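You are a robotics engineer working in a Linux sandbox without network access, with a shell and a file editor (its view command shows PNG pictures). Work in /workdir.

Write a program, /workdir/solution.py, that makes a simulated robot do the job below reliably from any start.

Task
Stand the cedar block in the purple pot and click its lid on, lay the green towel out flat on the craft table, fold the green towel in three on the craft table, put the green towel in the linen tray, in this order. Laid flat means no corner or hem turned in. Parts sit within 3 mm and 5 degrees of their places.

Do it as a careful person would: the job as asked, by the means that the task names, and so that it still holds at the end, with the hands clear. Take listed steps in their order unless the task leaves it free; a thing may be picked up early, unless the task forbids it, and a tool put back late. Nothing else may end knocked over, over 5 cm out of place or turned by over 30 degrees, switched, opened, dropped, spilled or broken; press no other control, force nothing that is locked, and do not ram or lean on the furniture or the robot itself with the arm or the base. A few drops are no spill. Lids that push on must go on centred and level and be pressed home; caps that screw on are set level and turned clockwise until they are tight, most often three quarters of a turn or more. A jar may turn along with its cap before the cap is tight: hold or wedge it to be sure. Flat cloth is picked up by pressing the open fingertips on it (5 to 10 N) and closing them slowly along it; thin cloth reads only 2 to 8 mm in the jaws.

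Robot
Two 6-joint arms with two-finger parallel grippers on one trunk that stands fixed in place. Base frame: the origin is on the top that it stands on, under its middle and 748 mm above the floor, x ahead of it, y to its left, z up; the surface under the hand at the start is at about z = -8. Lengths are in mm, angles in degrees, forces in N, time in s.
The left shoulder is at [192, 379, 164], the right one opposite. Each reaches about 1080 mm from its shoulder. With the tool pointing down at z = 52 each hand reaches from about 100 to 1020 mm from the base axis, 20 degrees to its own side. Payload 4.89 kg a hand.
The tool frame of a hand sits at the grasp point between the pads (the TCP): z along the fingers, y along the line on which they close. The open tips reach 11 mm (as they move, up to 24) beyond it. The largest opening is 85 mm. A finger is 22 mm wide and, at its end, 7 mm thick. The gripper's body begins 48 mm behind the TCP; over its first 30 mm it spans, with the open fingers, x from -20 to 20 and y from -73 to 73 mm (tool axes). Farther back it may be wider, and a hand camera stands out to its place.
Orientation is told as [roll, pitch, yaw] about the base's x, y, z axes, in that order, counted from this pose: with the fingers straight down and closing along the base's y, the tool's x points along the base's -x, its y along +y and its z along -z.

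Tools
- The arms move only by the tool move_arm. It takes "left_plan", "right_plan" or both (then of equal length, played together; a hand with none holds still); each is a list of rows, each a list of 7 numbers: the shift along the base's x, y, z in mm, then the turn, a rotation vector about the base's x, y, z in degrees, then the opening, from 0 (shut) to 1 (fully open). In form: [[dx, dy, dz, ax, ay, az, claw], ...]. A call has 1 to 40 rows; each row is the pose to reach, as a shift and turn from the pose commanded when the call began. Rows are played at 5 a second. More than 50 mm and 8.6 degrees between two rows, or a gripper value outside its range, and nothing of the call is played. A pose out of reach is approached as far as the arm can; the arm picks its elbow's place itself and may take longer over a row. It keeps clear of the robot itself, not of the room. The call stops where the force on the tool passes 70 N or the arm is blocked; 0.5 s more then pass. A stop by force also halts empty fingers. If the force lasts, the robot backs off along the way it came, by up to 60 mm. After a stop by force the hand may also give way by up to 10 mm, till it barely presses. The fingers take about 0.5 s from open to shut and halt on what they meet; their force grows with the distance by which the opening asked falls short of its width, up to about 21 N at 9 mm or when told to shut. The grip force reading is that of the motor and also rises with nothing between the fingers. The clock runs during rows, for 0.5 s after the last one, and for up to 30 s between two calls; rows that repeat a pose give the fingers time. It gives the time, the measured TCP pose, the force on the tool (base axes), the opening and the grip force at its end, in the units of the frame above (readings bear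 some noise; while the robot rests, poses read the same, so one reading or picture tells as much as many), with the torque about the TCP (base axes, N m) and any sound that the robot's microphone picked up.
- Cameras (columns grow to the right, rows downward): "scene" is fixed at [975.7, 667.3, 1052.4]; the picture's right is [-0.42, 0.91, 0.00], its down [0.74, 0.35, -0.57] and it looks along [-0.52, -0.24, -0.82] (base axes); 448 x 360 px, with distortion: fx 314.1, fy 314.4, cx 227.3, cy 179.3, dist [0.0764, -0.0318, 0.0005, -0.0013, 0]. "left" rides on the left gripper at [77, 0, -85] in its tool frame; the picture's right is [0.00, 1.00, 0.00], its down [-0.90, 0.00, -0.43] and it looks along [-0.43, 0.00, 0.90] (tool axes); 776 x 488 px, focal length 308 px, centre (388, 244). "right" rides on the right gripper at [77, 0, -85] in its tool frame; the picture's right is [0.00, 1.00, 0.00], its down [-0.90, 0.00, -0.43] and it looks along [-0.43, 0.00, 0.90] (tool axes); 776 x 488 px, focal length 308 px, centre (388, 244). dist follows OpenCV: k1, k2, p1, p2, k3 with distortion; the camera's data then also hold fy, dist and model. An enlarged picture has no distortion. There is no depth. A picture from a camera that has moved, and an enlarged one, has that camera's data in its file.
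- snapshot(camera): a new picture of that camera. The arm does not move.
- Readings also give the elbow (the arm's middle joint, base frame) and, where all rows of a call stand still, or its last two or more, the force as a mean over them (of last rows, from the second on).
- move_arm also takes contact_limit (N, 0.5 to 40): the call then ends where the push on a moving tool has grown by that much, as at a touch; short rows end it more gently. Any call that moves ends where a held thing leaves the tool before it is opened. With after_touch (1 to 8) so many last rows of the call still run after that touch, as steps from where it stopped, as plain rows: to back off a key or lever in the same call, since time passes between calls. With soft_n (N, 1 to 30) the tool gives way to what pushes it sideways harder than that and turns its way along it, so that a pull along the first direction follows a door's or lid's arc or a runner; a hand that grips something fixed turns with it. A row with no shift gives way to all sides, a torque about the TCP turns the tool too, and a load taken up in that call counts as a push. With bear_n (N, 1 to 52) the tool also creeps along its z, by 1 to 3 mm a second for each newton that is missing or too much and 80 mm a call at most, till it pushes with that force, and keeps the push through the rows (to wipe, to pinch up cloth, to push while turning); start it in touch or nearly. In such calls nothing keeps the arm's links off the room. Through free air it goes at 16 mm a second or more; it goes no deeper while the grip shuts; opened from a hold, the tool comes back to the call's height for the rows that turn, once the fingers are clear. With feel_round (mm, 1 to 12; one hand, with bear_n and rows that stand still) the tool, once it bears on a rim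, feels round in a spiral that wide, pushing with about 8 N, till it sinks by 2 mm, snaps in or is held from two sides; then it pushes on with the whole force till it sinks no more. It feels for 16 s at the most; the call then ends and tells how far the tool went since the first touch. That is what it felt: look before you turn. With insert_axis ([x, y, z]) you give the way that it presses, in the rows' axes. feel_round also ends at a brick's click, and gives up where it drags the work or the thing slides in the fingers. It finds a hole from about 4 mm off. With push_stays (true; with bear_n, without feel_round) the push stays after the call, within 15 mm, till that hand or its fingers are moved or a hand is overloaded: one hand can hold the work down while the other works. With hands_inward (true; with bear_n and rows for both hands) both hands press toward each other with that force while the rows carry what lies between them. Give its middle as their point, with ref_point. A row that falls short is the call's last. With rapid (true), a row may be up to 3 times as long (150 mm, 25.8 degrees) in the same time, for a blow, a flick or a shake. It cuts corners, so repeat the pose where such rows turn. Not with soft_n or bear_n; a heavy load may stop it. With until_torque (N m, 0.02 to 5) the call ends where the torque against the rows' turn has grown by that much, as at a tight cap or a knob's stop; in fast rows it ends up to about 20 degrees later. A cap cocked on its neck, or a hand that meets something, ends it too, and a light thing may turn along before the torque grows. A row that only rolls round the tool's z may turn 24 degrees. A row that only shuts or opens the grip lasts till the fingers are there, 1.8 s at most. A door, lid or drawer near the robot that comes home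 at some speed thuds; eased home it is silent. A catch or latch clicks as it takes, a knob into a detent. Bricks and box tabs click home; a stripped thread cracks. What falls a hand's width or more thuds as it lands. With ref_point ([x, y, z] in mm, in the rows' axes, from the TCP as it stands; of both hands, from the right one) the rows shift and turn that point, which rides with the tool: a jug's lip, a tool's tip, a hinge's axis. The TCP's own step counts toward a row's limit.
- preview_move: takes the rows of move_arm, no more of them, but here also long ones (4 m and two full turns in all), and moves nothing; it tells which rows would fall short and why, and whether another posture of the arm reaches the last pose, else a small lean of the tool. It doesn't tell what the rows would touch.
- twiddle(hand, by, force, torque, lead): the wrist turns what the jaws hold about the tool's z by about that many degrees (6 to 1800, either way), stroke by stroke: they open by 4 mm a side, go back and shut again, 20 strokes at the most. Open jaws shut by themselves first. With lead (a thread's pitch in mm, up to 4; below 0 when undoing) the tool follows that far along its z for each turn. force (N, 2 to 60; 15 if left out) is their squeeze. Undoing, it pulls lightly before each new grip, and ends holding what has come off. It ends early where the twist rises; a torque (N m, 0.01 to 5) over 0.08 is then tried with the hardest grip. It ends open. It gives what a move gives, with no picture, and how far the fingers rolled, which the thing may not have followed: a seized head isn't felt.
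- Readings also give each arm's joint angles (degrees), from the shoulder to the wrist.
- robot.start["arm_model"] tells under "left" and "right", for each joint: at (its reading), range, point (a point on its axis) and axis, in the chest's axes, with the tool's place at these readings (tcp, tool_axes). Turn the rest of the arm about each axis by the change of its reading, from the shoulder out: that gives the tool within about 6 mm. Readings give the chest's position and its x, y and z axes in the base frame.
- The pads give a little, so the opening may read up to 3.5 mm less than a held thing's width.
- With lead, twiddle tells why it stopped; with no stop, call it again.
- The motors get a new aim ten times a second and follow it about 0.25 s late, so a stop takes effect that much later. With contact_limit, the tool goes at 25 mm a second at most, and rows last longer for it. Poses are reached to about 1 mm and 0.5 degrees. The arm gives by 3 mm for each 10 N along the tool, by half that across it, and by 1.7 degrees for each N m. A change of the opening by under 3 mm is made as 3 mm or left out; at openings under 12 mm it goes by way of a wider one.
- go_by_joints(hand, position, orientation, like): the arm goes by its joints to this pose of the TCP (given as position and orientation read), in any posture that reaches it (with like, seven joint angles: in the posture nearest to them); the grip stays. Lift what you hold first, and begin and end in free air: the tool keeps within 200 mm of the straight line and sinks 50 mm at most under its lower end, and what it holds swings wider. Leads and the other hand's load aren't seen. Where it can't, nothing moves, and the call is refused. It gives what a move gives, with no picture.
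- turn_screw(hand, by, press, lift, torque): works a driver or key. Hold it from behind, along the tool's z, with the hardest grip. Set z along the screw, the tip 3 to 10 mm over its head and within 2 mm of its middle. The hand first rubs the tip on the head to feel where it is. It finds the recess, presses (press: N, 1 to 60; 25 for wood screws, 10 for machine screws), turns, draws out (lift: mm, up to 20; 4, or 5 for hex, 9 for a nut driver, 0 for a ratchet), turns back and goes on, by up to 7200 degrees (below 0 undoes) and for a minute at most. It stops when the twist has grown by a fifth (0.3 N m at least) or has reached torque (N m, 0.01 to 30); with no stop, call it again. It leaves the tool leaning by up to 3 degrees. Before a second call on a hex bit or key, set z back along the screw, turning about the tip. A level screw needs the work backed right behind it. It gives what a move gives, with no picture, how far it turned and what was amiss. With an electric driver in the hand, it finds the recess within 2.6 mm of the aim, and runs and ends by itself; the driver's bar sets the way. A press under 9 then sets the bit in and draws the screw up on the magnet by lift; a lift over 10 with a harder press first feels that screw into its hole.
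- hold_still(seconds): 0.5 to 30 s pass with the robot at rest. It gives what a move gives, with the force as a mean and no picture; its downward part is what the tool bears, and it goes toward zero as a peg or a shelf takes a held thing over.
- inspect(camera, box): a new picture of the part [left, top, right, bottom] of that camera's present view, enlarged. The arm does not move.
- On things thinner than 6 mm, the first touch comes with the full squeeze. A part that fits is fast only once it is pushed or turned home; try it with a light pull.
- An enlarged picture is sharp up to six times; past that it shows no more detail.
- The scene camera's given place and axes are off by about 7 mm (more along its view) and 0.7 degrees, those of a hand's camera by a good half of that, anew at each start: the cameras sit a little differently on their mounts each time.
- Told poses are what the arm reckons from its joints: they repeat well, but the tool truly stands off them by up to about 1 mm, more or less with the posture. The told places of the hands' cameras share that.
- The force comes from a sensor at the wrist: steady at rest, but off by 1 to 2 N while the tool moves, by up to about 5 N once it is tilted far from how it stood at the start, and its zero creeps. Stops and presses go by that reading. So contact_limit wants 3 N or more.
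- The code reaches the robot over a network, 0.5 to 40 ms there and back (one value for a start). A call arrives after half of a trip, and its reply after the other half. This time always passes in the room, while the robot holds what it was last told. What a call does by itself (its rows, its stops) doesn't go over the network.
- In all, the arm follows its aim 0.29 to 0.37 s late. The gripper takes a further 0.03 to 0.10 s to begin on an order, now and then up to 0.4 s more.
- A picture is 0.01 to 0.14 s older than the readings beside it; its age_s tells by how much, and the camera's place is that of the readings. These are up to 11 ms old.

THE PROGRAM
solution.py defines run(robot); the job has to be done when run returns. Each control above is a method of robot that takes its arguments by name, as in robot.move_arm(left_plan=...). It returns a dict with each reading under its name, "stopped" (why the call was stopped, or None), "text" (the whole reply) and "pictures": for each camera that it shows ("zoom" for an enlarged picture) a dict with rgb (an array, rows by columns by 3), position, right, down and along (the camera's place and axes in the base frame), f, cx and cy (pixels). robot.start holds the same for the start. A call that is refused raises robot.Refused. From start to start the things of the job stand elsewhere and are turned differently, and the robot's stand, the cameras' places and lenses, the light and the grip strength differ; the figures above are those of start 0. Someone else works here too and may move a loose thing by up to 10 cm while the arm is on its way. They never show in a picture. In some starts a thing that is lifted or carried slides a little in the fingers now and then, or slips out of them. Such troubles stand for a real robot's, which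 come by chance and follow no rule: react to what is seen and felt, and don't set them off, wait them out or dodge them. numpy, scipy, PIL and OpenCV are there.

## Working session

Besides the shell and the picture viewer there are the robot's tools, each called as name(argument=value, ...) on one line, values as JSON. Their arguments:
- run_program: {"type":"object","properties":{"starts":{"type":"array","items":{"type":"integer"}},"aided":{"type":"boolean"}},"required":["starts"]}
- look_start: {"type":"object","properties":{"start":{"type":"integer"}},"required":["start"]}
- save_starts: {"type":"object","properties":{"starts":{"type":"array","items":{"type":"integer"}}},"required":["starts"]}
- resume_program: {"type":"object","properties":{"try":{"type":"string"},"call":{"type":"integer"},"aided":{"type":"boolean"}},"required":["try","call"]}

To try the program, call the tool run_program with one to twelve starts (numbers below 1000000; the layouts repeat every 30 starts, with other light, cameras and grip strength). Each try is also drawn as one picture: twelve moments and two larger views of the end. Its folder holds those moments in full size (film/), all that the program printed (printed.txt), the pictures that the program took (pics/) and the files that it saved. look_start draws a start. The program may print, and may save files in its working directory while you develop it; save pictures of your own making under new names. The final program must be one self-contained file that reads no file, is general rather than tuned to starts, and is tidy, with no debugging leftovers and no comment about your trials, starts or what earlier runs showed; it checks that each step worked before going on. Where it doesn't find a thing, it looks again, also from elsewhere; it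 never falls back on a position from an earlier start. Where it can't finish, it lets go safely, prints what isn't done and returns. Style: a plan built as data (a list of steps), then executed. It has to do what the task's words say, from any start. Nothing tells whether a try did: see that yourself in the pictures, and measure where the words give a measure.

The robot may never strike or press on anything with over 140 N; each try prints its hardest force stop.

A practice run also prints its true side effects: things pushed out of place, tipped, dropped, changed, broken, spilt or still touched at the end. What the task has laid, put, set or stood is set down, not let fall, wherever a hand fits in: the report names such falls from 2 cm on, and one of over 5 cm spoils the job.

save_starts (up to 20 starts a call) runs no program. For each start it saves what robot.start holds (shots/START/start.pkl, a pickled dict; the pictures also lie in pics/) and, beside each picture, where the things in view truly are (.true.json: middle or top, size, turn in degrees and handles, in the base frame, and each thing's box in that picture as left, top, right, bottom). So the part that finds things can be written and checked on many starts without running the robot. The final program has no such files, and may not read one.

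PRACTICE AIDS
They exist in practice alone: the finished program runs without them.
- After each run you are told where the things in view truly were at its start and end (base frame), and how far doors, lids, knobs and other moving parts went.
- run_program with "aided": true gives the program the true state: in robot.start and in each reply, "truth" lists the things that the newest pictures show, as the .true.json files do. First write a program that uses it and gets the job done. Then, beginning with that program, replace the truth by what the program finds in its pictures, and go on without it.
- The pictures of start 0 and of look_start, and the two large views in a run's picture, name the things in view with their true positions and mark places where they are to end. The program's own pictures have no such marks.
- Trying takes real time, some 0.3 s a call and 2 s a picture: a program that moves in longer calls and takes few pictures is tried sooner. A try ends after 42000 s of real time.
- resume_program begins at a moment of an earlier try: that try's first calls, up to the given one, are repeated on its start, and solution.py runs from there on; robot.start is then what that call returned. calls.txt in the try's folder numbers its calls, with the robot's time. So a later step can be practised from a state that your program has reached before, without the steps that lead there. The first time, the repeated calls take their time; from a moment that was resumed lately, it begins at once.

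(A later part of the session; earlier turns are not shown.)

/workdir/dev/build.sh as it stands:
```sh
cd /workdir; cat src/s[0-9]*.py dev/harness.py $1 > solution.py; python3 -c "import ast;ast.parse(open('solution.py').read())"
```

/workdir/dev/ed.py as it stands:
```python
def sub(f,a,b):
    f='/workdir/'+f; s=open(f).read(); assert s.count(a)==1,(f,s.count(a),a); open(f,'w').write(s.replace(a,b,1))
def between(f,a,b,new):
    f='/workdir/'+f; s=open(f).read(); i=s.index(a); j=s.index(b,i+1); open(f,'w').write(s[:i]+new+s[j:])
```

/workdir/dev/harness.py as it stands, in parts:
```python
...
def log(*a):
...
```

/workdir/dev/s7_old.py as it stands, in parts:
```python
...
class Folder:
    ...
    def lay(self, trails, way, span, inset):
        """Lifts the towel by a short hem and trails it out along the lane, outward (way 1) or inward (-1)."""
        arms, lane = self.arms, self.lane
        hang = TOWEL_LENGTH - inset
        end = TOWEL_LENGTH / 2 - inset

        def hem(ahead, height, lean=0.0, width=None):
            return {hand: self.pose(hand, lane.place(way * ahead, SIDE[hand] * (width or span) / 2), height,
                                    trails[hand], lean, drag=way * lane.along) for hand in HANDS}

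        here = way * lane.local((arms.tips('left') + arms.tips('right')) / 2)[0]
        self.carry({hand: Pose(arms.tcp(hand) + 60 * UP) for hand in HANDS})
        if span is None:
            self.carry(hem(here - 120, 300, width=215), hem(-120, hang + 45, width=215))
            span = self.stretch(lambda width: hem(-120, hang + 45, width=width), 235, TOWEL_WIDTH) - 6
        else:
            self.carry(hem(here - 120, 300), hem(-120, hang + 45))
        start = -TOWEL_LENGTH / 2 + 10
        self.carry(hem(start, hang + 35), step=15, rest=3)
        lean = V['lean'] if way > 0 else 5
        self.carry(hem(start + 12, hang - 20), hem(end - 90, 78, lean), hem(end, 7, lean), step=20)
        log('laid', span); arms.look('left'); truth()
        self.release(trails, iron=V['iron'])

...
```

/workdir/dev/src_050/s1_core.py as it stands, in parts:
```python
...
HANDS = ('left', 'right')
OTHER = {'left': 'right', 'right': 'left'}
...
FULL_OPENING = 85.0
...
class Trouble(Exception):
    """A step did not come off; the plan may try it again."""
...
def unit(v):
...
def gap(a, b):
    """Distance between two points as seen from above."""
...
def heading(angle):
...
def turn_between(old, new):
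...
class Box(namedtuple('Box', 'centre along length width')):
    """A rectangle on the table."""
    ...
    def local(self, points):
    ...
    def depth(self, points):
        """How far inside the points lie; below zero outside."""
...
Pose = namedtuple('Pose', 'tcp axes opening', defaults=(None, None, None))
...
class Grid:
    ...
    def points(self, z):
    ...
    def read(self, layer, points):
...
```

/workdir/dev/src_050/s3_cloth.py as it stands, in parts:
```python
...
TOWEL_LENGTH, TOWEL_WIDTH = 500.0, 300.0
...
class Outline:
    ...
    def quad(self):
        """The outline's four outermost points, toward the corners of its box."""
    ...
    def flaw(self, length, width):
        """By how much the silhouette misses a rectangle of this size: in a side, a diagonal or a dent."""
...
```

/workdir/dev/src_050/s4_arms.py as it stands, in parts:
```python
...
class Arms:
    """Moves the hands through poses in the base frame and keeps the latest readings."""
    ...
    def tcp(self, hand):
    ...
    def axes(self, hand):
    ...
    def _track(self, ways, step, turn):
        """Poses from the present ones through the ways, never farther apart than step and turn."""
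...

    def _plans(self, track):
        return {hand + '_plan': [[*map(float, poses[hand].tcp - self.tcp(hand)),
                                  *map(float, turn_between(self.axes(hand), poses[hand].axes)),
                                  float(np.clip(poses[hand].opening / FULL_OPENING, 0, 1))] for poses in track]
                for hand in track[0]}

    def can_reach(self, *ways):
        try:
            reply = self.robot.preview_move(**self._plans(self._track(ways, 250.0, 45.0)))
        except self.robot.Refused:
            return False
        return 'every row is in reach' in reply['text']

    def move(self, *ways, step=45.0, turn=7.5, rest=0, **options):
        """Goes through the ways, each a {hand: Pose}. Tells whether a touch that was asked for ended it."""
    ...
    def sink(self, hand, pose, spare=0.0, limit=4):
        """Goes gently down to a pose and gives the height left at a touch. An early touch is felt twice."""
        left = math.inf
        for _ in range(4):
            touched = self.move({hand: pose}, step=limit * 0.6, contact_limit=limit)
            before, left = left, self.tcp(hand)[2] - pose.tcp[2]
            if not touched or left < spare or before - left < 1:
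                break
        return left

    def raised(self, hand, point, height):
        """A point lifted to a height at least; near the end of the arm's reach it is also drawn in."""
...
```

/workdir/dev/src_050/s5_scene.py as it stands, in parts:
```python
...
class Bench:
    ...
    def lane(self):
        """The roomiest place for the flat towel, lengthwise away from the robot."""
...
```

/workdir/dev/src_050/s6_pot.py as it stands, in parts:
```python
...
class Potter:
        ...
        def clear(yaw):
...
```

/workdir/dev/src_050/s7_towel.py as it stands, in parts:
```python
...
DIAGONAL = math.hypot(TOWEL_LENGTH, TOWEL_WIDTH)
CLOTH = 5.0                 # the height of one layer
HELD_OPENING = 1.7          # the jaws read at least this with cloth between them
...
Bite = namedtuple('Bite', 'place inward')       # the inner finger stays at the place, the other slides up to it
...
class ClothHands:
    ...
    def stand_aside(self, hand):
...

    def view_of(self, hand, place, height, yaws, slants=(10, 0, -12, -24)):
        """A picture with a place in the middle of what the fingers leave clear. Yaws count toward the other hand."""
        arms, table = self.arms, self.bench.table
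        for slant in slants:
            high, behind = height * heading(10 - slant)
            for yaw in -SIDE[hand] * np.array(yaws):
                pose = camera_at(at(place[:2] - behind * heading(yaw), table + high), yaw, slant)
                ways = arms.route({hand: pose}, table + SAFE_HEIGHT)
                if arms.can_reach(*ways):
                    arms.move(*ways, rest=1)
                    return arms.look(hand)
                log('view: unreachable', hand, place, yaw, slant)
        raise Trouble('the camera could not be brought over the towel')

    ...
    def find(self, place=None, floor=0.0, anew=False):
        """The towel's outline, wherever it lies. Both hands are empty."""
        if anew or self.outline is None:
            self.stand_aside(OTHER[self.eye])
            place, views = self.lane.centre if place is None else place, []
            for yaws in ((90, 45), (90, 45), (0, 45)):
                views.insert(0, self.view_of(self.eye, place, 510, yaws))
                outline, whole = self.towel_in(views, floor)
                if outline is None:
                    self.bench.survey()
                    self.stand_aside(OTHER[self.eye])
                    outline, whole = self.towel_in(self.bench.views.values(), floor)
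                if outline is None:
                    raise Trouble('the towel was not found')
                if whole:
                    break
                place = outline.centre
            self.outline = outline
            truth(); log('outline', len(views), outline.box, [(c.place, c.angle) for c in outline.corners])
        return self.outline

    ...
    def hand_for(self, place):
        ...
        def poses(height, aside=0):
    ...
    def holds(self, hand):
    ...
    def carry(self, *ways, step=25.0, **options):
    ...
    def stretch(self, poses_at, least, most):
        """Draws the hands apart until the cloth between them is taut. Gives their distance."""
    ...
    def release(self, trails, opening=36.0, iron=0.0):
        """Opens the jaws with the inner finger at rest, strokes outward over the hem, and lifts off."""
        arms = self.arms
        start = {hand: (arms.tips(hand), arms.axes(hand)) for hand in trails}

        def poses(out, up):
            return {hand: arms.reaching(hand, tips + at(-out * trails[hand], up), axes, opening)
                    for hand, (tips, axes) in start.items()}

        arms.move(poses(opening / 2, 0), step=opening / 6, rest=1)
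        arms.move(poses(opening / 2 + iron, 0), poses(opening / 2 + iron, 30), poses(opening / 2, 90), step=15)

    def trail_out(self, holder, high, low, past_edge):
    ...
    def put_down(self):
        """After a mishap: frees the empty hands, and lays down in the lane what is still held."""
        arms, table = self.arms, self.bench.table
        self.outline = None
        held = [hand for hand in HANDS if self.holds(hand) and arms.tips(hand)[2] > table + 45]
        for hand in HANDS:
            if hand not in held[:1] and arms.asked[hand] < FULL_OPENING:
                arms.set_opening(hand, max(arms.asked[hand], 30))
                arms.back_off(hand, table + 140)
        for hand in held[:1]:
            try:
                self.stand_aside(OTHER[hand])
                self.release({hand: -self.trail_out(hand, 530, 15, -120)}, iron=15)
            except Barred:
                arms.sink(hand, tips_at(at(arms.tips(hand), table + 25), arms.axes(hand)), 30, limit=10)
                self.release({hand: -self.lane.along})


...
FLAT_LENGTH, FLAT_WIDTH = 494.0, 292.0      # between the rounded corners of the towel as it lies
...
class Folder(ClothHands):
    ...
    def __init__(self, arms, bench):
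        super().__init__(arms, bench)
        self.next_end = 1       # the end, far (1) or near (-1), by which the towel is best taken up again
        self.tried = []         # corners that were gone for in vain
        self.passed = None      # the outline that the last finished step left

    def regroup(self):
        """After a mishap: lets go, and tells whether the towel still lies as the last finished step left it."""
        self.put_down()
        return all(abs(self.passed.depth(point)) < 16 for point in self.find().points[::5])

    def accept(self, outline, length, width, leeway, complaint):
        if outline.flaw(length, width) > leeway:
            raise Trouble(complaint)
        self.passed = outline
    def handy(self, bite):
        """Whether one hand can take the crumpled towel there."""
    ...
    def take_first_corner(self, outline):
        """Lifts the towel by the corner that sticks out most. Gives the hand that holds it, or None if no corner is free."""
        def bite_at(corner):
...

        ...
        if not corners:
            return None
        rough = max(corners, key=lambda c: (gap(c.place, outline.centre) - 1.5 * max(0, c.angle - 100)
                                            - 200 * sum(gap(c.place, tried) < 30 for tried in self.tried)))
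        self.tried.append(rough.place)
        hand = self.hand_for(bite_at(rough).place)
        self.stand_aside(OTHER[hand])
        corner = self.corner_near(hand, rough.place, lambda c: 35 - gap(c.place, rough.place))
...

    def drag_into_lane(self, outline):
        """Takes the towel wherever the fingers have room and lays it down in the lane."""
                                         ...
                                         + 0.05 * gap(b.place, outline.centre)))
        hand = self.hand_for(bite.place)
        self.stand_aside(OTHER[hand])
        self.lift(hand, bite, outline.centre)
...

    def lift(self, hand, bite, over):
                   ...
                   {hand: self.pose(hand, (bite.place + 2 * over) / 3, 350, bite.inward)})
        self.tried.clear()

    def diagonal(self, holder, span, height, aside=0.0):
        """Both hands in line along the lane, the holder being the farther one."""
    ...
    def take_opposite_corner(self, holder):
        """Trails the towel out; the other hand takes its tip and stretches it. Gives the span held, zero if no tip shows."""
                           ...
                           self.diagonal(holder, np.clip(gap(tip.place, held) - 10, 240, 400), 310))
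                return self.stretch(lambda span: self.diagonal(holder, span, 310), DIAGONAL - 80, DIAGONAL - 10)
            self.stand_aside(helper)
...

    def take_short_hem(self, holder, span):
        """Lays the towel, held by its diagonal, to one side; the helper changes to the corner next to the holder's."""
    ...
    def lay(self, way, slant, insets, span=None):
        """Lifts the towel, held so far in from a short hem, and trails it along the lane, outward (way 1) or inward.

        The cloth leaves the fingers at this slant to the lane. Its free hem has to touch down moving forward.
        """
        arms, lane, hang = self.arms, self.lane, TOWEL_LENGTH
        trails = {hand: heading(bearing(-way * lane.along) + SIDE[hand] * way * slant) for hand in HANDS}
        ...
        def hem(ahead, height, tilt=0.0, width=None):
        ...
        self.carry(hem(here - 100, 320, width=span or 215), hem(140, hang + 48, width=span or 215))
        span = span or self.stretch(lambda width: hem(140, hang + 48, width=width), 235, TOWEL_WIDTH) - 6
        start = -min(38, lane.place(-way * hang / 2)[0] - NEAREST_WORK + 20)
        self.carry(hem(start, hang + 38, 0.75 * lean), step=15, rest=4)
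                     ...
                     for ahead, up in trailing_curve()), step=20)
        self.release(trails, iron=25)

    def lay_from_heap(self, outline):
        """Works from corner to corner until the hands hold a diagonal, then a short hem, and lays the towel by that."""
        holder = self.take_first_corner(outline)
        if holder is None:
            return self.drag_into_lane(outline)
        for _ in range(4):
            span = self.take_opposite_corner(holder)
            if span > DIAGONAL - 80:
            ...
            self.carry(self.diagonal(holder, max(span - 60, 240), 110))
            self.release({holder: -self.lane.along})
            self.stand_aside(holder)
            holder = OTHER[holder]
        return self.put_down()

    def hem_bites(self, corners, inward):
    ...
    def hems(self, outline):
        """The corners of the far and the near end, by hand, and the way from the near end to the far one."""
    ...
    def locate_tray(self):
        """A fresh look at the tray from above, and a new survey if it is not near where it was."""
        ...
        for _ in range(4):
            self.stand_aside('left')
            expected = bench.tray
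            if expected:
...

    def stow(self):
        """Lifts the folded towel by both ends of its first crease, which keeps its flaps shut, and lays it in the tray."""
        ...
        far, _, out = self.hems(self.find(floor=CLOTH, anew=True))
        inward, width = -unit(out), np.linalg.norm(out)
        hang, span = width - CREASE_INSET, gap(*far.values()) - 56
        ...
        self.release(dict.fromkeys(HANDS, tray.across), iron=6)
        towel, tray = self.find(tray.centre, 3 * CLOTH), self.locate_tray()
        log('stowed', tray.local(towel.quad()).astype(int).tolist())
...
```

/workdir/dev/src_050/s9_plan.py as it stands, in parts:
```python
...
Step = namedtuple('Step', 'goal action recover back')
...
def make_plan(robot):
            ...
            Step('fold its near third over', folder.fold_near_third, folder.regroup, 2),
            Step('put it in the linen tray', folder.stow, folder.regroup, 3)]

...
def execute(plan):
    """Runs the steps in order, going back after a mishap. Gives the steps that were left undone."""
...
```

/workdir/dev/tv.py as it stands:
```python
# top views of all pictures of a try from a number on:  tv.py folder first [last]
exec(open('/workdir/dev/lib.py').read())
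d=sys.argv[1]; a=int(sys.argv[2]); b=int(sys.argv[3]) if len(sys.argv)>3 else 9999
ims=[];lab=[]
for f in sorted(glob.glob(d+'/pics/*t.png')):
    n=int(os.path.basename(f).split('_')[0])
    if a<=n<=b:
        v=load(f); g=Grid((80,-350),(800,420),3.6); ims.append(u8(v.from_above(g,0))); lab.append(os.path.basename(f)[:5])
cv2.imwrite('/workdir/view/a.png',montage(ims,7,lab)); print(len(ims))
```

resume_program(try="050_start400", call=192, aided=true)

```text
start 400: the program ran to its end; ended at 314 s after 2 calls; force stops 0; side effects: wj towel is still touched; picture: runs/051_start400/film.png
truly, at the start (base frame, mm): moth guard pot middle [288.0, 413.0, 11.0], turned -108.0 degrees; cedar block middle [290.0, 510.0, 13.0], turned -132.0 degrees; vented lid middle [261.0, 332.0, 10.0], turned -108.0 degrees; green towel middle [356.0, 133.0, 15.0], its own corners [[288.0, 101.0, -5.0], [323.0, 28.0, -5.0], [442.0, 1.0, 13.0], [495.0, 283.0, 5.0]], 34% lying open; linen top [339.0, -274.0, -2.0], turned -95.0 degrees; linen tray middle [339.0, -274.0, 10.0], turned -95.0 degrees
truly, at the end (base frame, mm): moth guard pot middle [288.0, 413.0, 11.0], turned -108.0 degrees; cedar block middle [287.0, 414.0, 17.0], turned -130.0 degrees; vented lid middle [288.0, 413.0, 29.0], turned -109.0 degrees; green towel middle [335.0, -269.0, 10.0], its own corners [[477.0, -350.0, 27.0], [201.0, -324.0, 49.0], [189.0, -198.0, 7.0], [482.0, -209.0, 9.0]], 32% lying open; craft table top [351.0, 90.0, -8.0], turned -91.0 degrees; linen top [339.0, -274.0, -2.0], turned -95.0 degrees; linen tray middle [339.0, -274.0, 10.0], turned -95.0 degrees; long divider middle [560.0, -247.0, -123.0], turned -1.0 degrees; long divider middle [561.0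, -205.0, -123.0], turned -1.0 degrees
truly, parts that move: bead organiser red lid turns from 0 (shut) to 110 (open) degrees: -0 at the start, -0 to -0 on the way, -0 at the end; bead organiser orange lid turns from 0 (shut) to 110 (open) degrees: -0 at the start, -0 to -0 on the way, -0 at the end
{'left_position': [456.3, -331.8, 34.4], 'left_orientation': [-9.7, 0.0, 174.8], 'left_joint angles': [54.9, 65.5, 0.0, 32.5, 90.5, 96.2, -129.9], 'right_position': [228.3, -314.9, 35.9], 'right_orientation': [10.0, 29.5, -5.0], 'right_joint angles': [-17.2, -14.5, 0.0, 150.2, 105.0, 86.2, -10.6], "left joints allow a turn about the tool's z of": [40.0, -300.0], 'chest position': [-0.2, -0.0, 164.0]} True
t: 313.8
left_position: [456.3, -331.8, 34.4]
left_orientation: [-9.7, 0.0, 174.8]
left_contact_force: [-0.2, 1.1, 0.0]
left_mean force: [-0.11, 0.85, 0.13]
left_wrist_torque: [-0.16, -0.01, 0.0]
left_opening: 35.7
left_grip_force: 0.0
left_joint angles: [54.9, 65.5, 0.0, 32.5, 90.5, 96.2, -129.9]
left_elbow: [276.0, 99.0, 340.1]
right_position: [228.3, -314.9, 35.9]
right_orientation: [10.0, 29.5, -5.0]
right_contact_force: [1.4, 0.5, 0.7]
right_mean force: [1.26, 0.58, 0.61]
right_wrist_torque: [-0.05, 0.13, 0.02]
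right_opening: 27.3
right_grip_force: 0.3
right_joint angles: [-17.2, -14.5, 0.0, 150.2, 105.0, 86.2, -10.6]
right_elbow: [-39.0, -382.0, 575.9]
left joints allow a turn about the tool's z of: [40.0, -300.0]
chest position: [-0.2, -0.0, 164.0]
chest axes: [[1.0, 0.0, 0.0], [0.0, 1.0, 0.0], [0.0, 0.0, 1.0]]
left [(array([ 451.7, -323.1,  162. ]), -185), (array([451.3, -94.8, 216.5]), -150), (array([450.9, 133.5, 271. ]), -115), (array([450.4, 361.7, 325.5]), -80), (array([450., 590., 380.]), -45), (array([450., 590., 380.]), -45)]
every row is in reach
right [(array([ 228.3, -314.9,  162. ]), -8), (array([ 339.1, -342.4,  271. ]), 19), (array([ 450., -370.,  380.]), 45), (array([ 450., -370.,  380.]), 45)]
right hand would fall short: row 1, 2, 3, 4 (row 1: the arm would meet the other arm; short by 123.0 mm and 0.0 degrees; another posture of the arm reaches the last pose)
```

resume_program(try="050_start400", call=723, aided=true)

```text
start 400: the program ran to its end; ended at 1447 s after 2 calls; force stops 0; side effects: none; picture: runs/052_start400/film.png
truly, at the start (base frame, mm): moth guard pot middle [288.0, 413.0, 11.0], turned -108.0 degrees; cedar block middle [290.0, 510.0, 13.0], turned -132.0 degrees; vented lid middle [261.0, 332.0, 10.0], turned -108.0 degrees; green towel middle [356.0, 133.0, 15.0], its own corners [[288.0, 101.0, -5.0], [323.0, 28.0, -5.0], [442.0, 1.0, 13.0], [495.0, 283.0, 5.0]], 34% lying open; linen top [339.0, -274.0, -2.0], turned -95.0 degrees; linen tray middle [339.0, -274.0, 10.0], turned -95.0 degrees
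truly, at the end (base frame, mm): moth guard pot middle [288.0, 413.0, 11.0], turned -108.0 degrees; vented lid middle [288.0, 413.0, 29.0], turned -109.0 degrees; green towel middle [424.0, 122.0, -4.0], its own corners [[181.0, -26.0, -5.0], [191.0, 257.0, -5.0], [610.0, 147.0, -5.0], [674.0, -21.0, 0.0]], 96% lying open; craft table top [351.0, 90.0, -8.0], turned -91.0 degrees; linen top [339.0, -274.0, -2.0], turned -95.0 degrees; blue sock roll middle [693.0, 258.0, -114.0], turned 62.0 degrees; pink sock roll middle [694.0, 343.0, -114.0], turned 109.0 degrees; sock organiser middle [566.0, 86.0, -119.0], turned -91.0 degrees; beige project tray middle [566.0, 86.0, -135.0], turned -91.0 degrees; long divider middle [561.0, -205.0, -123.0], turned -1.0 degrees; white sock roll middle [696.0, 428.0, -114.0], turned 156.0 degrees; small yellow t-shirt middle [647.0, 524.0, 24.0], its own corners (two of the hem, then the upper outer ends) [[568.0, 521.0, -6.0], [641.0, 527.0, -6.0], [695.0, 424.0, -7.0], [594.0, 602.0, -7.0]], the middle of its top edge [731.0, 499.0, -3.0], 21% lying open; long divider middle [560.0, -247.0, -123.0], turned -1.0 degrees; bead organiser red lid middle [851.0, 539.0, 38.0], turned to -0.0 degrees (shut 0.0, open 110.0); swift foot middle [626.0, 85.0, -228.0], turned -91.0 degrees; bead organiser orange lid middle [890.0, 538.0, 38.0], turned to -0.0 degrees (shut 0.0, open 110.0)
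truly, parts that move: bead organiser red lid turns from 0 (shut) to 110 (open) degrees: -0 at the start, -0 to -0 on the way, -0 at the end; bead organiser orange lid turns from 0 (shut) to 110 (open) degrees: -0 at the start, -0 to -0 on the way, -0 at the end; bead organiser yellow lid turns from 0 (shut) to 110 (open) degrees: -0 at the start, -0 to -0 on the way, -0 at the end
{'left_position': [667.2, 197.4, 133.2], 'left_orientation': [14.5, -14.0, 133.3], 'left_joint angles': [7.2, 35.1, 0.0, 72.3, 87.5, 87.4, 141.8], 'right_position': [685.0, -37.4, 132.3], 'right_orientation': [14.8, 14.2, 46.9], 'right_joint angles': [18.7, 47.4, 0.0, 51.4, 79.4, 83.5, -27.4], "right joints allow a turn about the tool's z of": [200.0, -140.0], 'chest position': [-0.2, -0.0, 164.0]} True
t: 1446.5
left_position: [667.2, 197.4, 133.2]
left_orientation: [14.5, -14.0, 133.3]
left_contact_force: [0.3, 0.4, 0.9]
left_mean force: [0.2, 0.33, 0.91]
left_wrist_torque: [-0.06, 0.02, 0.0]
left_opening: 36.3
left_grip_force: 0.0
left_joint angles: [7.2, 35.1, 0.0, 72.3, 87.5, 87.4, 141.8]
left_elbow: [302.0, 383.0, 512.1]
right_position: [685.0, -37.4, 132.3]
right_orientation: [14.8, 14.2, 46.9]
right_contact_force: [1.3, -0.6, -0.1]
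right_mean force: [1.18, -0.68, -0.19]
right_wrist_torque: [0.05, 0.16, -0.08]
right_opening: 36.0
right_grip_force: 0.0
right_joint angles: [18.7, 47.4, 0.0, 51.4, 79.4, 83.5, -27.4]
right_elbow: [354.0, -313.0, 451.9]
right joints allow a turn about the tool's z of: [200.0, -140.0]
chest position: [-0.2, -0.0, 164.0]
chest axes: [[1.0, 0.0, 0.0], [0.0, 1.0, 0.0], [0.0, 0.0, 1.0]]
left [(array([667.2, 197.4, 162. ]), 135), (array([623.8, 275.9, 205.6]), 99), (array([580.3, 354.4, 249.2]), 63), (array([536.9, 433. , 292.8]), 27), (array([493.4, 511.5, 336.4]), -9), (array([450., 590., 380.]), -45), (array([450., 590., 380.]), -45)]
left hand would fall short: row 6, 7 (row 6: joint 6 at its end (1 is at the shoulder); short by 30.0 mm and 101.0 degrees; another posture of the arm reaches the last pose)
right [(array([685. , -37.4, 162. ]), 45), (array([ 567.5, -203.7,  271. ]), 45), (array([ 450., -370.,  380.]), 45), (array([ 450., -370.,  380.]), 45)]
every row is in reach
```

```bash
cd /workdir; cat > dev/w.py <<'EOF'

def run(robot):
    s = robot.start
    print([l for l in s['text'].split('\n') if 'reach' in l or 'right_' in l or 'left_pos' in l])
    arms = Arms(robot)
    def why(*ways):
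        return robot.preview_move(**arms._plans(arms._track(ways, 250.0, 45.0)))['text'][:160]
    for d in ((0,-10,0),(0,0,10),(0,0,30),(10,0,0),(-10,0,0)):
        print(d, 'R:', why({'right': Pose(arms.tcp('right')+d)}), '| both:', why({h: Pose(arms.tcp(h)+d) for h in HANDS}))
EOF
sh dev/build.sh dev/w.py
```

```text
(no output)
```

resume_program(try="050_start400", call=191)

```text
start 400: the program ran to its end; ended at 313 s after 10 calls; force stops 0; side effects: wj towel is still touched; picture: runs/053_start400/film.png
truly, at the start (base frame, mm): moth guard pot middle [288.0, 413.0, 11.0], turned -108.0 degrees; cedar block middle [290.0, 510.0, 13.0], turned -132.0 degrees; vented lid middle [261.0, 332.0, 10.0], turned -108.0 degrees; green towel middle [356.0, 133.0, 15.0], its own corners [[288.0, 101.0, -5.0], [323.0, 28.0, -5.0], [442.0, 1.0, 13.0], [495.0, 283.0, 5.0]], 34% lying open; linen top [339.0, -274.0, -2.0], turned -95.0 degrees; linen tray middle [339.0, -274.0, 10.0], turned -95.0 degrees
truly, at the end (base frame, mm): moth guard pot middle [288.0, 413.0, 11.0], turned -108.0 degrees; cedar block middle [287.0, 414.0, 17.0], turned -130.0 degrees; vented lid middle [288.0, 413.0, 29.0], turned -109.0 degrees; green towel middle [335.0, -270.0, 10.0], its own corners [[478.0, -345.0, 25.0], [201.0, -324.0, 49.0], [189.0, -198.0, 7.0], [483.0, -210.0, 8.0]], 32% lying open; craft table top [351.0, 90.0, -8.0], turned -91.0 degrees; linen top [339.0, -274.0, -2.0], turned -95.0 degrees; linen tray middle [339.0, -274.0, 10.0], turned -95.0 degrees; long divider middle [560.0, -247.0, -123.0], turned -1.0 degrees; long divider middle [561.0, -205.0, -123.0], turned -1.0 degrees
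truly, parts that move: bead organiser red lid turns from 0 (shut) to 110 (open) degrees: -0 at the start, -0 to -0 on the way, -0 at the end; bead organiser orange lid turns from 0 (shut) to 110 (open) degrees: -0 at the start, -0 to -0 on the way, -0 at the end
['left_position: [456.3, -331.8, 34.4]', 'left hand out of reach, approached as far as the arm can: row 3 (row 3: the arm would meet the other arm; short by 3.0 mm and 0.0 degrees)', 'right_position: [228.3, -315.1, 36.1]', 'right_orientation: [10.0, 29.5, -5.0]', 'right_contact_force: [1.3, 0.7, 0.7]', 'right_wrist_torque: [-0.07, 0.13, 0.02]', 'right_opening: 27.3', 'right_grip_force: 0.2', 'right_joint angles: [-17.2, -14.5, 0.0, 150.2, 105.0, 86.2, -10.6]', 'right_elbow: [-38.9, -382.2, 575.9]']
(0, -10, 0) R: every row is in reach | both: every row is in reach
(0, 0, 10) R: right hand would fall short: row 1 (row 1: the arm would meet the other arm; short by 7.0 mm and 0.0 degrees; no clear posture reaches the last pose from here;  | both: every row is in reach
(0, 0, 30) R: right hand would fall short: row 1 (row 1: the arm would meet the other arm; short by 27.0 mm and 0.0 degrees; another posture of the arm reaches the last pose) | both: every row is in reach
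(10, 0, 0) R: right hand would fall short: row 1 (row 1: the arm would meet the other arm; short by 10.0 mm and 0.0 degrees; no clear posture reaches the last pose from here; | both: every row is in reach
(-10, 0, 0) R: every row is in reach | both: every row is in reach
```

```bash
cd /workdir; for n in 036 037 039 048 049 028 029 030 031 032 033 034 035; do ls -d runs/${n}_* >/dev/null 2>&1 && sh dev/sum.sh $n 2>/dev/null; done | grep -o "LAY.*" | sed 's/|F1.*//' | grep " s[0-9]" | cut -c1-150 | head -60
```

```text
LAY [0.33] p4.5 p3.8 s571 p3.1 s261 [1.00] f9 
LAY [0.25] p8.5 p3.2 s567 p4.0 s261 [1.00] f7 
LAY [0.24] p4.8 p4.4 s561 p3.6 s264 [0.99] f22 p6.0/4.4 [0.99] f13 
LAY [0.33] p3.1 p5.9 s572 p3.9 s258 [0.99] f8 
LAY [0.23] p4.4 p4.0 s567 p3.2 s258 [0.99] f13 p4.4/4.4 [1.00] f7 
LAY [0.31] p3.8 p4.5 s567 p4.5 s261 [1.00] f8 
LAY [0.34] p6.4 p4.5 s572 p4.5 s265 [1.00] f8 
LAY [0.30] p4.4 p3.6 s571 
LAY [0.32] p7.6/8.4 [0.32] p8.0/11.2 [0.36] p6.4 p7.6 s300 s306 p4.0 s426 s440 s450 p4.4 s567 
LAY [0.26] p8.1 p5.9 s555 p3.9 s250 [0.99] f16 p4.5/6.4 [1.00] f5 
LAY [0.24] p4.8 p4.0 s552 
LAY [0.39] p4.4 p4.0 s572 p3.2 s253 [0.99] f14 p4.4/6.4 [0.99] f12 
LAY [0.30] p3.6 p4.8 s568 p3.6 s263 [0.99] f12 
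LAY [0.28] p4.5 p2.8 s437 s440 p4.5 s566 p4.5 s252 
LAY [0.41] p6.5 p2.8 s553 p3.5 s243 [1.00] f11 
LAY [0.28] p6.4 p6.4 s572 p4.4 s269 [0.99] f14 p4.0/4.4 [1.00] f8 
LAY [0.23] p3.9 p6.4 s572 p3.9 s269 [1.00] f6 
LAY [0.30] p2.8 p6.0 s568 p3.6 s266 [0.99] f17 p6.0/6.0 [1.00] f9 
LAY [0.30] p4.4 p4.0 s569 p4.0 s270 [1.00] f10 
LAY [0.28] p4.5 p6.0 s562 p2.5 s257 [1.00] f11 
LAY [0.28] p3.2 p4.1 s571 p3.6 s266 [0.99] f10 
LAY [0.31] p3.5/7.2 [0.53] p5.2 p4.1 s572 p3.5 s259 [0.99] f10 
LAY [0.25] p11.2 p5.6 s542 p7.2 s249 [1.00] f9 p7.2/4.4 [1.00] f6 
LAY [0.33] p6.4 p6.4 s572 p2.9 s260 [0.99] f14 p4.1/6.1 [1.00] f6 
LAY [0.33] p10.1 p7.2 s253 s260 p6.5 s376 s389 s397 p4.8 s573 p2.9 s225 s229 [0.95] f39 p6.1/6.8 [1.00] f9 
LAY [0.28] p3.6 p4.0 s572 p3.6 s261 [1.00] f9 
LAY [0.31] p4.9/15.1 [0.58] p5.1 p4.9 s572 p4.9 s269 [1.00] f7 
LAY [0.26] p2.7 p9.2 s572 p4.3 s242 [0.98] f13 
LAY [0.32] p4.4 p4.4 s572 p3.9 s265 [0.99] f8 
LAY [0.23] p6.0 p7.6 s424 s429 p2.8 s410 s415 p6.0 s534 p2.8 s247 [1.00] f8 p3.9/3.9 [1.00] f6 
LAY [0.28] p5.0 p4.3 s573 p3.6 s263 [0.99] f8 
LAY [0.34] p2.8 p3.8 s568 p3.1 s257 [0.99] f11 
LAY [0.22] p4.9 p4.5 s429 s441 s447 p2.8 s556 p3.1 s249 [0.96] f38 p4.5/7.7 [0.97] f34 p4.5/3.8 [1.00] f5 
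LAY [0.34] p4.0 p4.4 s570 p3.1 s260 [1.00] f7 
LAY [0.20] p6.7 p4.4 s412 s424 s432 p3.6 s565 p4.0 s241 [0.99] f13 p4.0/4.4 [1.00] f5 
```

```bash
cd /workdir; cat > /tmp/e.py <<'EOF'
exec(open('/workdir/dev/ed.py').read())
between('src/s4_arms.py',"    def _plans(self, track):","    def can_reach",
'''    def _rows(self, hand, poses):
        turn = np.zeros(3)
        for pose in poses:
            short = turn_between(self.axes(hand), pose.axes)
            turn = min(short, short - 360 * unit(short), key=lambda way: np.linalg.norm(way - turn))    # past a half turn
            yield [*map(float, (*pose.tcp - self.tcp(hand), *turn, np.clip(pose.opening / FULL_OPENING, 0, 1)))]

    def _plans(self, track):
        return {hand + '_plan': list(self._rows(hand, [poses[hand] for poses in track])) for hand in track[0]}

''')
T='src/s7_towel.py'
sub(T,'''        arms.move(poses(opening / 2, 0), step=opening / 6, rest=1)
        arms.move(poses(opening / 2 + iron, 0), poses(opening / 2 + iron, 30), poses(opening / 2, 90), step=15)
''','''        opened_up = poses(opening / 2, 0)
        off = poses(opening / 2 + iron, 0), poses(opening / 2 + iron, 30), poses(opening / 2, 90)
        if not arms.can_reach(opened_up, *off):
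            log('plain release')
            opened_up = dict.fromkeys(trails, Pose(opening=0.7 * opening))
            off = [{hand: Pose(arms.raised(hand, arms.tcp(hand), arms.tcp(hand)[2] + 90)) for hand in trails}]
        arms.move(opened_up, step=opening / 6, rest=1)
        arms.move(*off, step=15)
''')
sub(T,'''        for hand in HANDS:
            if hand not in held[:1] and arms.asked[hand] < FULL_OPENING:
''','''        for hand in sorted(HANDS, key=lambda hand: -gap(arms.tcp(hand), arms.base[hand])):     # the upper arm first
            if hand not in held[:1] and arms.asked[hand] < FULL_OPENING:
''')
sub(T,'''            self.stand_aside(OTHER[self.eye])
            place, views =''','''            self.clear_the_way(self.eye)
            place, views =''')
sub(T,'''    def view_of(self''','''    def clear_the_way(self, hand):
        """Gets the other hand aside; this one, which is empty, makes room for that if need be."""
        try:
            self.stand_aside(OTHER[hand])
        except Barred:
            self.stand_aside(hand)
            self.stand_aside(OTHER[hand])

    def view_of(self''')
sub(T,'''        hand = self.hand_for(bite_at(rough).place)
        self.stand_aside(OTHER[hand])''','''        hand = self.hand_for(bite_at(rough).place)
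        self.clear_the_way(hand)''')
sub(T,'''        hand = self.hand_for(bite.place)
        self.stand_aside(OTHER[hand])''','''        hand = self.hand_for(bite.place)
        self.clear_the_way(hand)''')
sub(T,"            self.stand_aside('left')\n            expected","            self.clear_the_way('right')\n            expected")
sub(T,"        self.tried.clear()\n","")
sub(T,"for tried in self.tried)))","for tried in self.tried[-3:])))")
sub(T,"# corners that were gone for in vain","# the corners gone for first, one for each try")
sub(T,'''        """Works from corner to corner until the hands hold a diagonal, then a short hem, and lays the towel by that."""
''','''        """Works from corner to corner until the hands hold a diagonal, then a short hem, and lays the towel by that.

        The first corner may be only a fold, so from the second try on the hands change over at least once.
        """
''')
sub(T,'''        for _ in range(4):
            span = self.take_opposite_corner(holder)
            if span > DIAGONAL - 80:''','''        for changes in range(5):
            span = self.take_opposite_corner(holder)
            if span > DIAGONAL - 80 and (changes or len(self.tried) == 1):''')
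between(T,"    def stow(self):","        inward, width = -unit(out)",
'''    def carry_into(self, tray, outline):
        """Lifts the folded towel by both ends of its first crease, which keeps its flaps shut, and lays it in the tray."""
        arms = self.arms
        far, _, out = self.hems(outline)
''')
s=open('/workdir/'+T).read()
i=s.index("        towel, tray = self.find(tray.centre, 3 * CLOTH)")
s=s[:i]+'''
    def lies_stowed(self):
        towel, tray = self.find(self.bench.tray.centre, 3 * CLOTH, anew=True), self.locate_tray()
        log('stowed', tray.local(towel.quad()).astype(int).tolist())
        return towel.flaw(FLAT_WIDTH, FLAT_LENGTH / 3) < 45 and tray.holds(towel.points, 3).all()

    def stow(self):
        tray, towel = self.locate_tray(), self.find(floor=CLOTH, anew=True)
        if not tray.holds(towel.centre):
            self.carry_into(tray, towel)
        if not self.lies_stowed():
            raise Trouble('the towel does not lie neatly in the tray')

    def regroup_at_tray(self):
        """Like regroup; a towel that has come to lie neatly in the tray is unspoilt too."""
        return self.regroup() or (self.locate_tray().holds(self.find().centre) and self.lies_stowed())


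'''
open('/workdir/'+T,'w').write(s)
sub('src/s9_plan.py',"folder.stow, folder.regroup, 3","folder.stow, folder.regroup_at_tray, 3")
EOF
python3 /tmp/e.py
cat > dev/w.py <<'EOF'

TRIES_PER_STEP = 4
def _run(robot):
    plan = make_plan(robot)
    folder = plan[5].action.__self__; bench = folder.bench
    bench.table = -7.5
    folder.lane = Box(np.array([430., 110]), heading(0), 500, 300)
    for h in HANDS: folder.stand_aside(h)
    print(execute(plan[4:]))
EOF
sh dev/build.sh dev/w.py
```

```text
(no output)
```

resume_program(try="050_start400", call=723, aided=true)

```text
start 400: the program ran to its end; ended at 2059 s after 280 calls; force stops 0; side effects: none; picture: runs/054_start400/film.png
truly, at the start (base frame, mm): moth guard pot middle [288.0, 413.0, 11.0], turned -108.0 degrees; cedar block middle [290.0, 510.0, 13.0], turned -132.0 degrees; vented lid middle [261.0, 332.0, 10.0], turned -108.0 degrees; green towel middle [356.0, 133.0, 15.0], its own corners [[288.0, 101.0, -5.0], [323.0, 28.0, -5.0], [442.0, 1.0, 13.0], [495.0, 283.0, 5.0]], 34% lying open; linen top [339.0, -274.0, -2.0], turned -95.0 degrees; linen tray middle [339.0, -274.0, 10.0], turned -95.0 degrees
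truly, at the end (base frame, mm): moth guard pot middle [288.0, 413.0, 11.0], turned -108.0 degrees; vented lid middle [288.0, 413.0, 29.0], turned -109.0 degrees; green towel middle [332.0, -263.0, 8.0], its own corners [[488.0, -213.0, 18.0], [199.0, -188.0, 22.0], [180.0, -328.0, 11.0], [473.0, -349.0, 19.0]], 34% lying open; craft table top [351.0, 90.0, -8.0], turned -91.0 degrees; linen top [339.0, -274.0, -2.0], turned -95.0 degrees; linen tray middle [339.0, -274.0, 10.0], turned -95.0 degrees; small yellow t-shirt middle [647.0, 524.0, 24.0], its own corners (two of the hem, then the upper outer ends) [[568.0, 521.0, -6.0], [641.0, 527.0, -6.0], [695.0, 424.0, -7.0], [594.0, 602.0, -7.0]], the middle of its top edge [731.0, 499.0, -3.0], 21% lying open; little grey board middle [288.0, 413.0, -2.0], turned -108.0 degrees
truly, parts that move: bead organiser red lid turns from 0 (shut) to 110 (open) degrees: -0 at the start, -0 to -0 on the way, -0 at the end; bead organiser orange lid turns from 0 (shut) to 110 (open) degrees: -0 at the start, -0 to -0 on the way, -0 at the end; bead organiser yellow lid turns from 0 (shut) to 110 (open) degrees: -0 at the start, -0 to -0 on the way, -0 at the end
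[]
```

```bash
cd /workdir; sh dev/sum.sh 054; grep -n "plain\|into tray\|barred" runs/054_start400/log.txt; python3 dev/tv.py runs/054_start400 0
```

```text
== 400 [434. 80.], [1. 0.]
   |LAY [0.96] f80 p4.5 p5.7 s565 p3.6 s223 s227 [0.84] p4.5 p4.8 s564 p3.6 s548 p3.9 s224 s226 [0.68] p6.0 p4.5 s568 p4.8 s556 p3.9 s254 [0.99] f18 p6.9/3.6 [0.98] f19 p6.3/4.5 [1.00] f12 |F1 p6.0/8.4 [0.65] f18 |F2 p4.8/4.5 [0.33] f15 |STOW [0.33] p16.8/13.2 [0.34] f14
100:#268 t2036 w1657 into tray 0 0
101:#270 t2043 w1698 plain release
28
```

View /workdir/view/a.png

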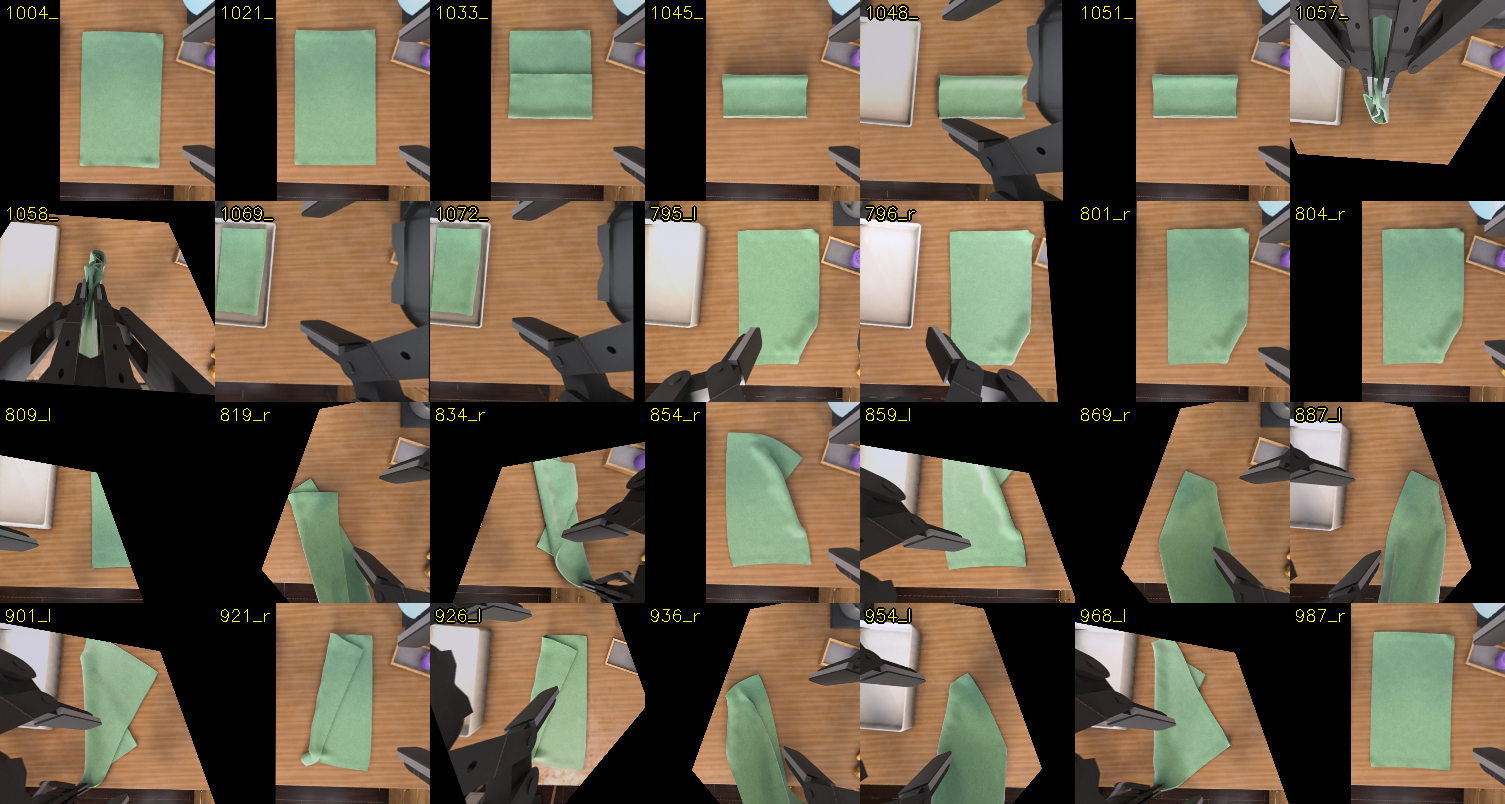

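```bash
cd /workdir; cat > /tmp/e.py <<'EOF'
exec(open('/workdir/dev/ed.py').read())
T='src/s7_towel.py'
sub(T,'''        The cloth leaves the fingers at this slant to the lane. Its free hem has to touch down moving forward.
''','''        The cloth leaves the fingers at this slant to the lane. Its free hem has to touch down moving forward.
        With no span given, that is felt for; a hem that comes out short is twisted, and the towel is not laid.
''')
sub(T,'''        span = span or self.stretch(lambda width: hem(140, hang + 48, width=width), 235, TOWEL_WIDTH) - 6
''','''        if span is None:
            span = self.stretch(lambda width: hem(140, hang + 48, width=width), LEAST_HEM, TOWEL_WIDTH)
            if span < LEAST_HEM:
                self.carry(hem(220, 320, width=215))
                return False
            span -= 6
''')
sub(T,'''        self.release(trails, iron=25)
''','''        self.release(trails, iron=25)
        return True
''')
between(T,"        for changes in range(5):","            self.release({holder: -self.lane.along})",
'''        self.next_end = 1
        for changes in range(6):
            span = self.take_opposite_corner(holder)
            if not span:
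                break
            if span > LEAST_DIAGONAL and (changes or len(self.tried) == 1):
                self.take_short_hem(holder, span)
                if self.lay(1, 45, {holder: 42, OTHER[holder]: 24}):
                    return
            else:
                self.carry(self.diagonal(holder, max(span - 60, 240), 110))
''')
sub(T,"            return self.drag_into_lane(outline)\n","            self.drag_into_lane(outline)\n            return\n")
sub(T,"        return self.put_down()\n","        self.put_down()\n")
sub(T,"310), DIAGONAL - 80, DIAGONAL - 10)","310), LEAST_DIAGONAL, DIAGONAL - 10)")
sub(T,"CLOTH = 5.0  ","LEAST_DIAGONAL, LEAST_HEM = DIAGONAL - 80, TOWEL_WIDTH - 63     # between two hands that hold these taut\nCLOTH = 5.0  ")
EOF
python3 /tmp/e.py
cat > dev/xs.py <<'EOF'

TRIES_PER_STEP = 4
def _run(robot):
    plan = make_plan(robot)
    folder = plan[5].action.__self__; bench = folder.bench
    def scramble():
        rng = np.random.default_rng(int(abs(robot.start['right_position'][0]) * 100 + robot.start['pictures']['left']['rgb'].sum()) % 2**31)
        o = folder.find()
        bites = [Bite(o.centre + s * (p - o.centre), heading(a)) for p in o.points[::10] for s in (0.1, 0.4, 0.7) for a in (0, 90, 180, 270)]
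        bites = [b for b in bites if folder.handy(b) and o.depth(b.place) > 15 and o.depth(b.place - 40 * b.inward) > 5]
        b = bites[rng.integers(len(bites))]
        hand = folder.hand_for(b.place); folder.clear_the_way(hand); folder.lift(hand, b, o.centre)
        if rng.random() < 0.5: folder.twist[hand] += rng.choice([-70, 70])
        folder.put_down()
    print([s.goal for s in execute(plan[:2] + [plan[4], Step('scramble', scramble, folder.put_down, 0), plan[5]])])
EOF
sh dev/build.sh dev/xs.py
```

```text
(no output)
```

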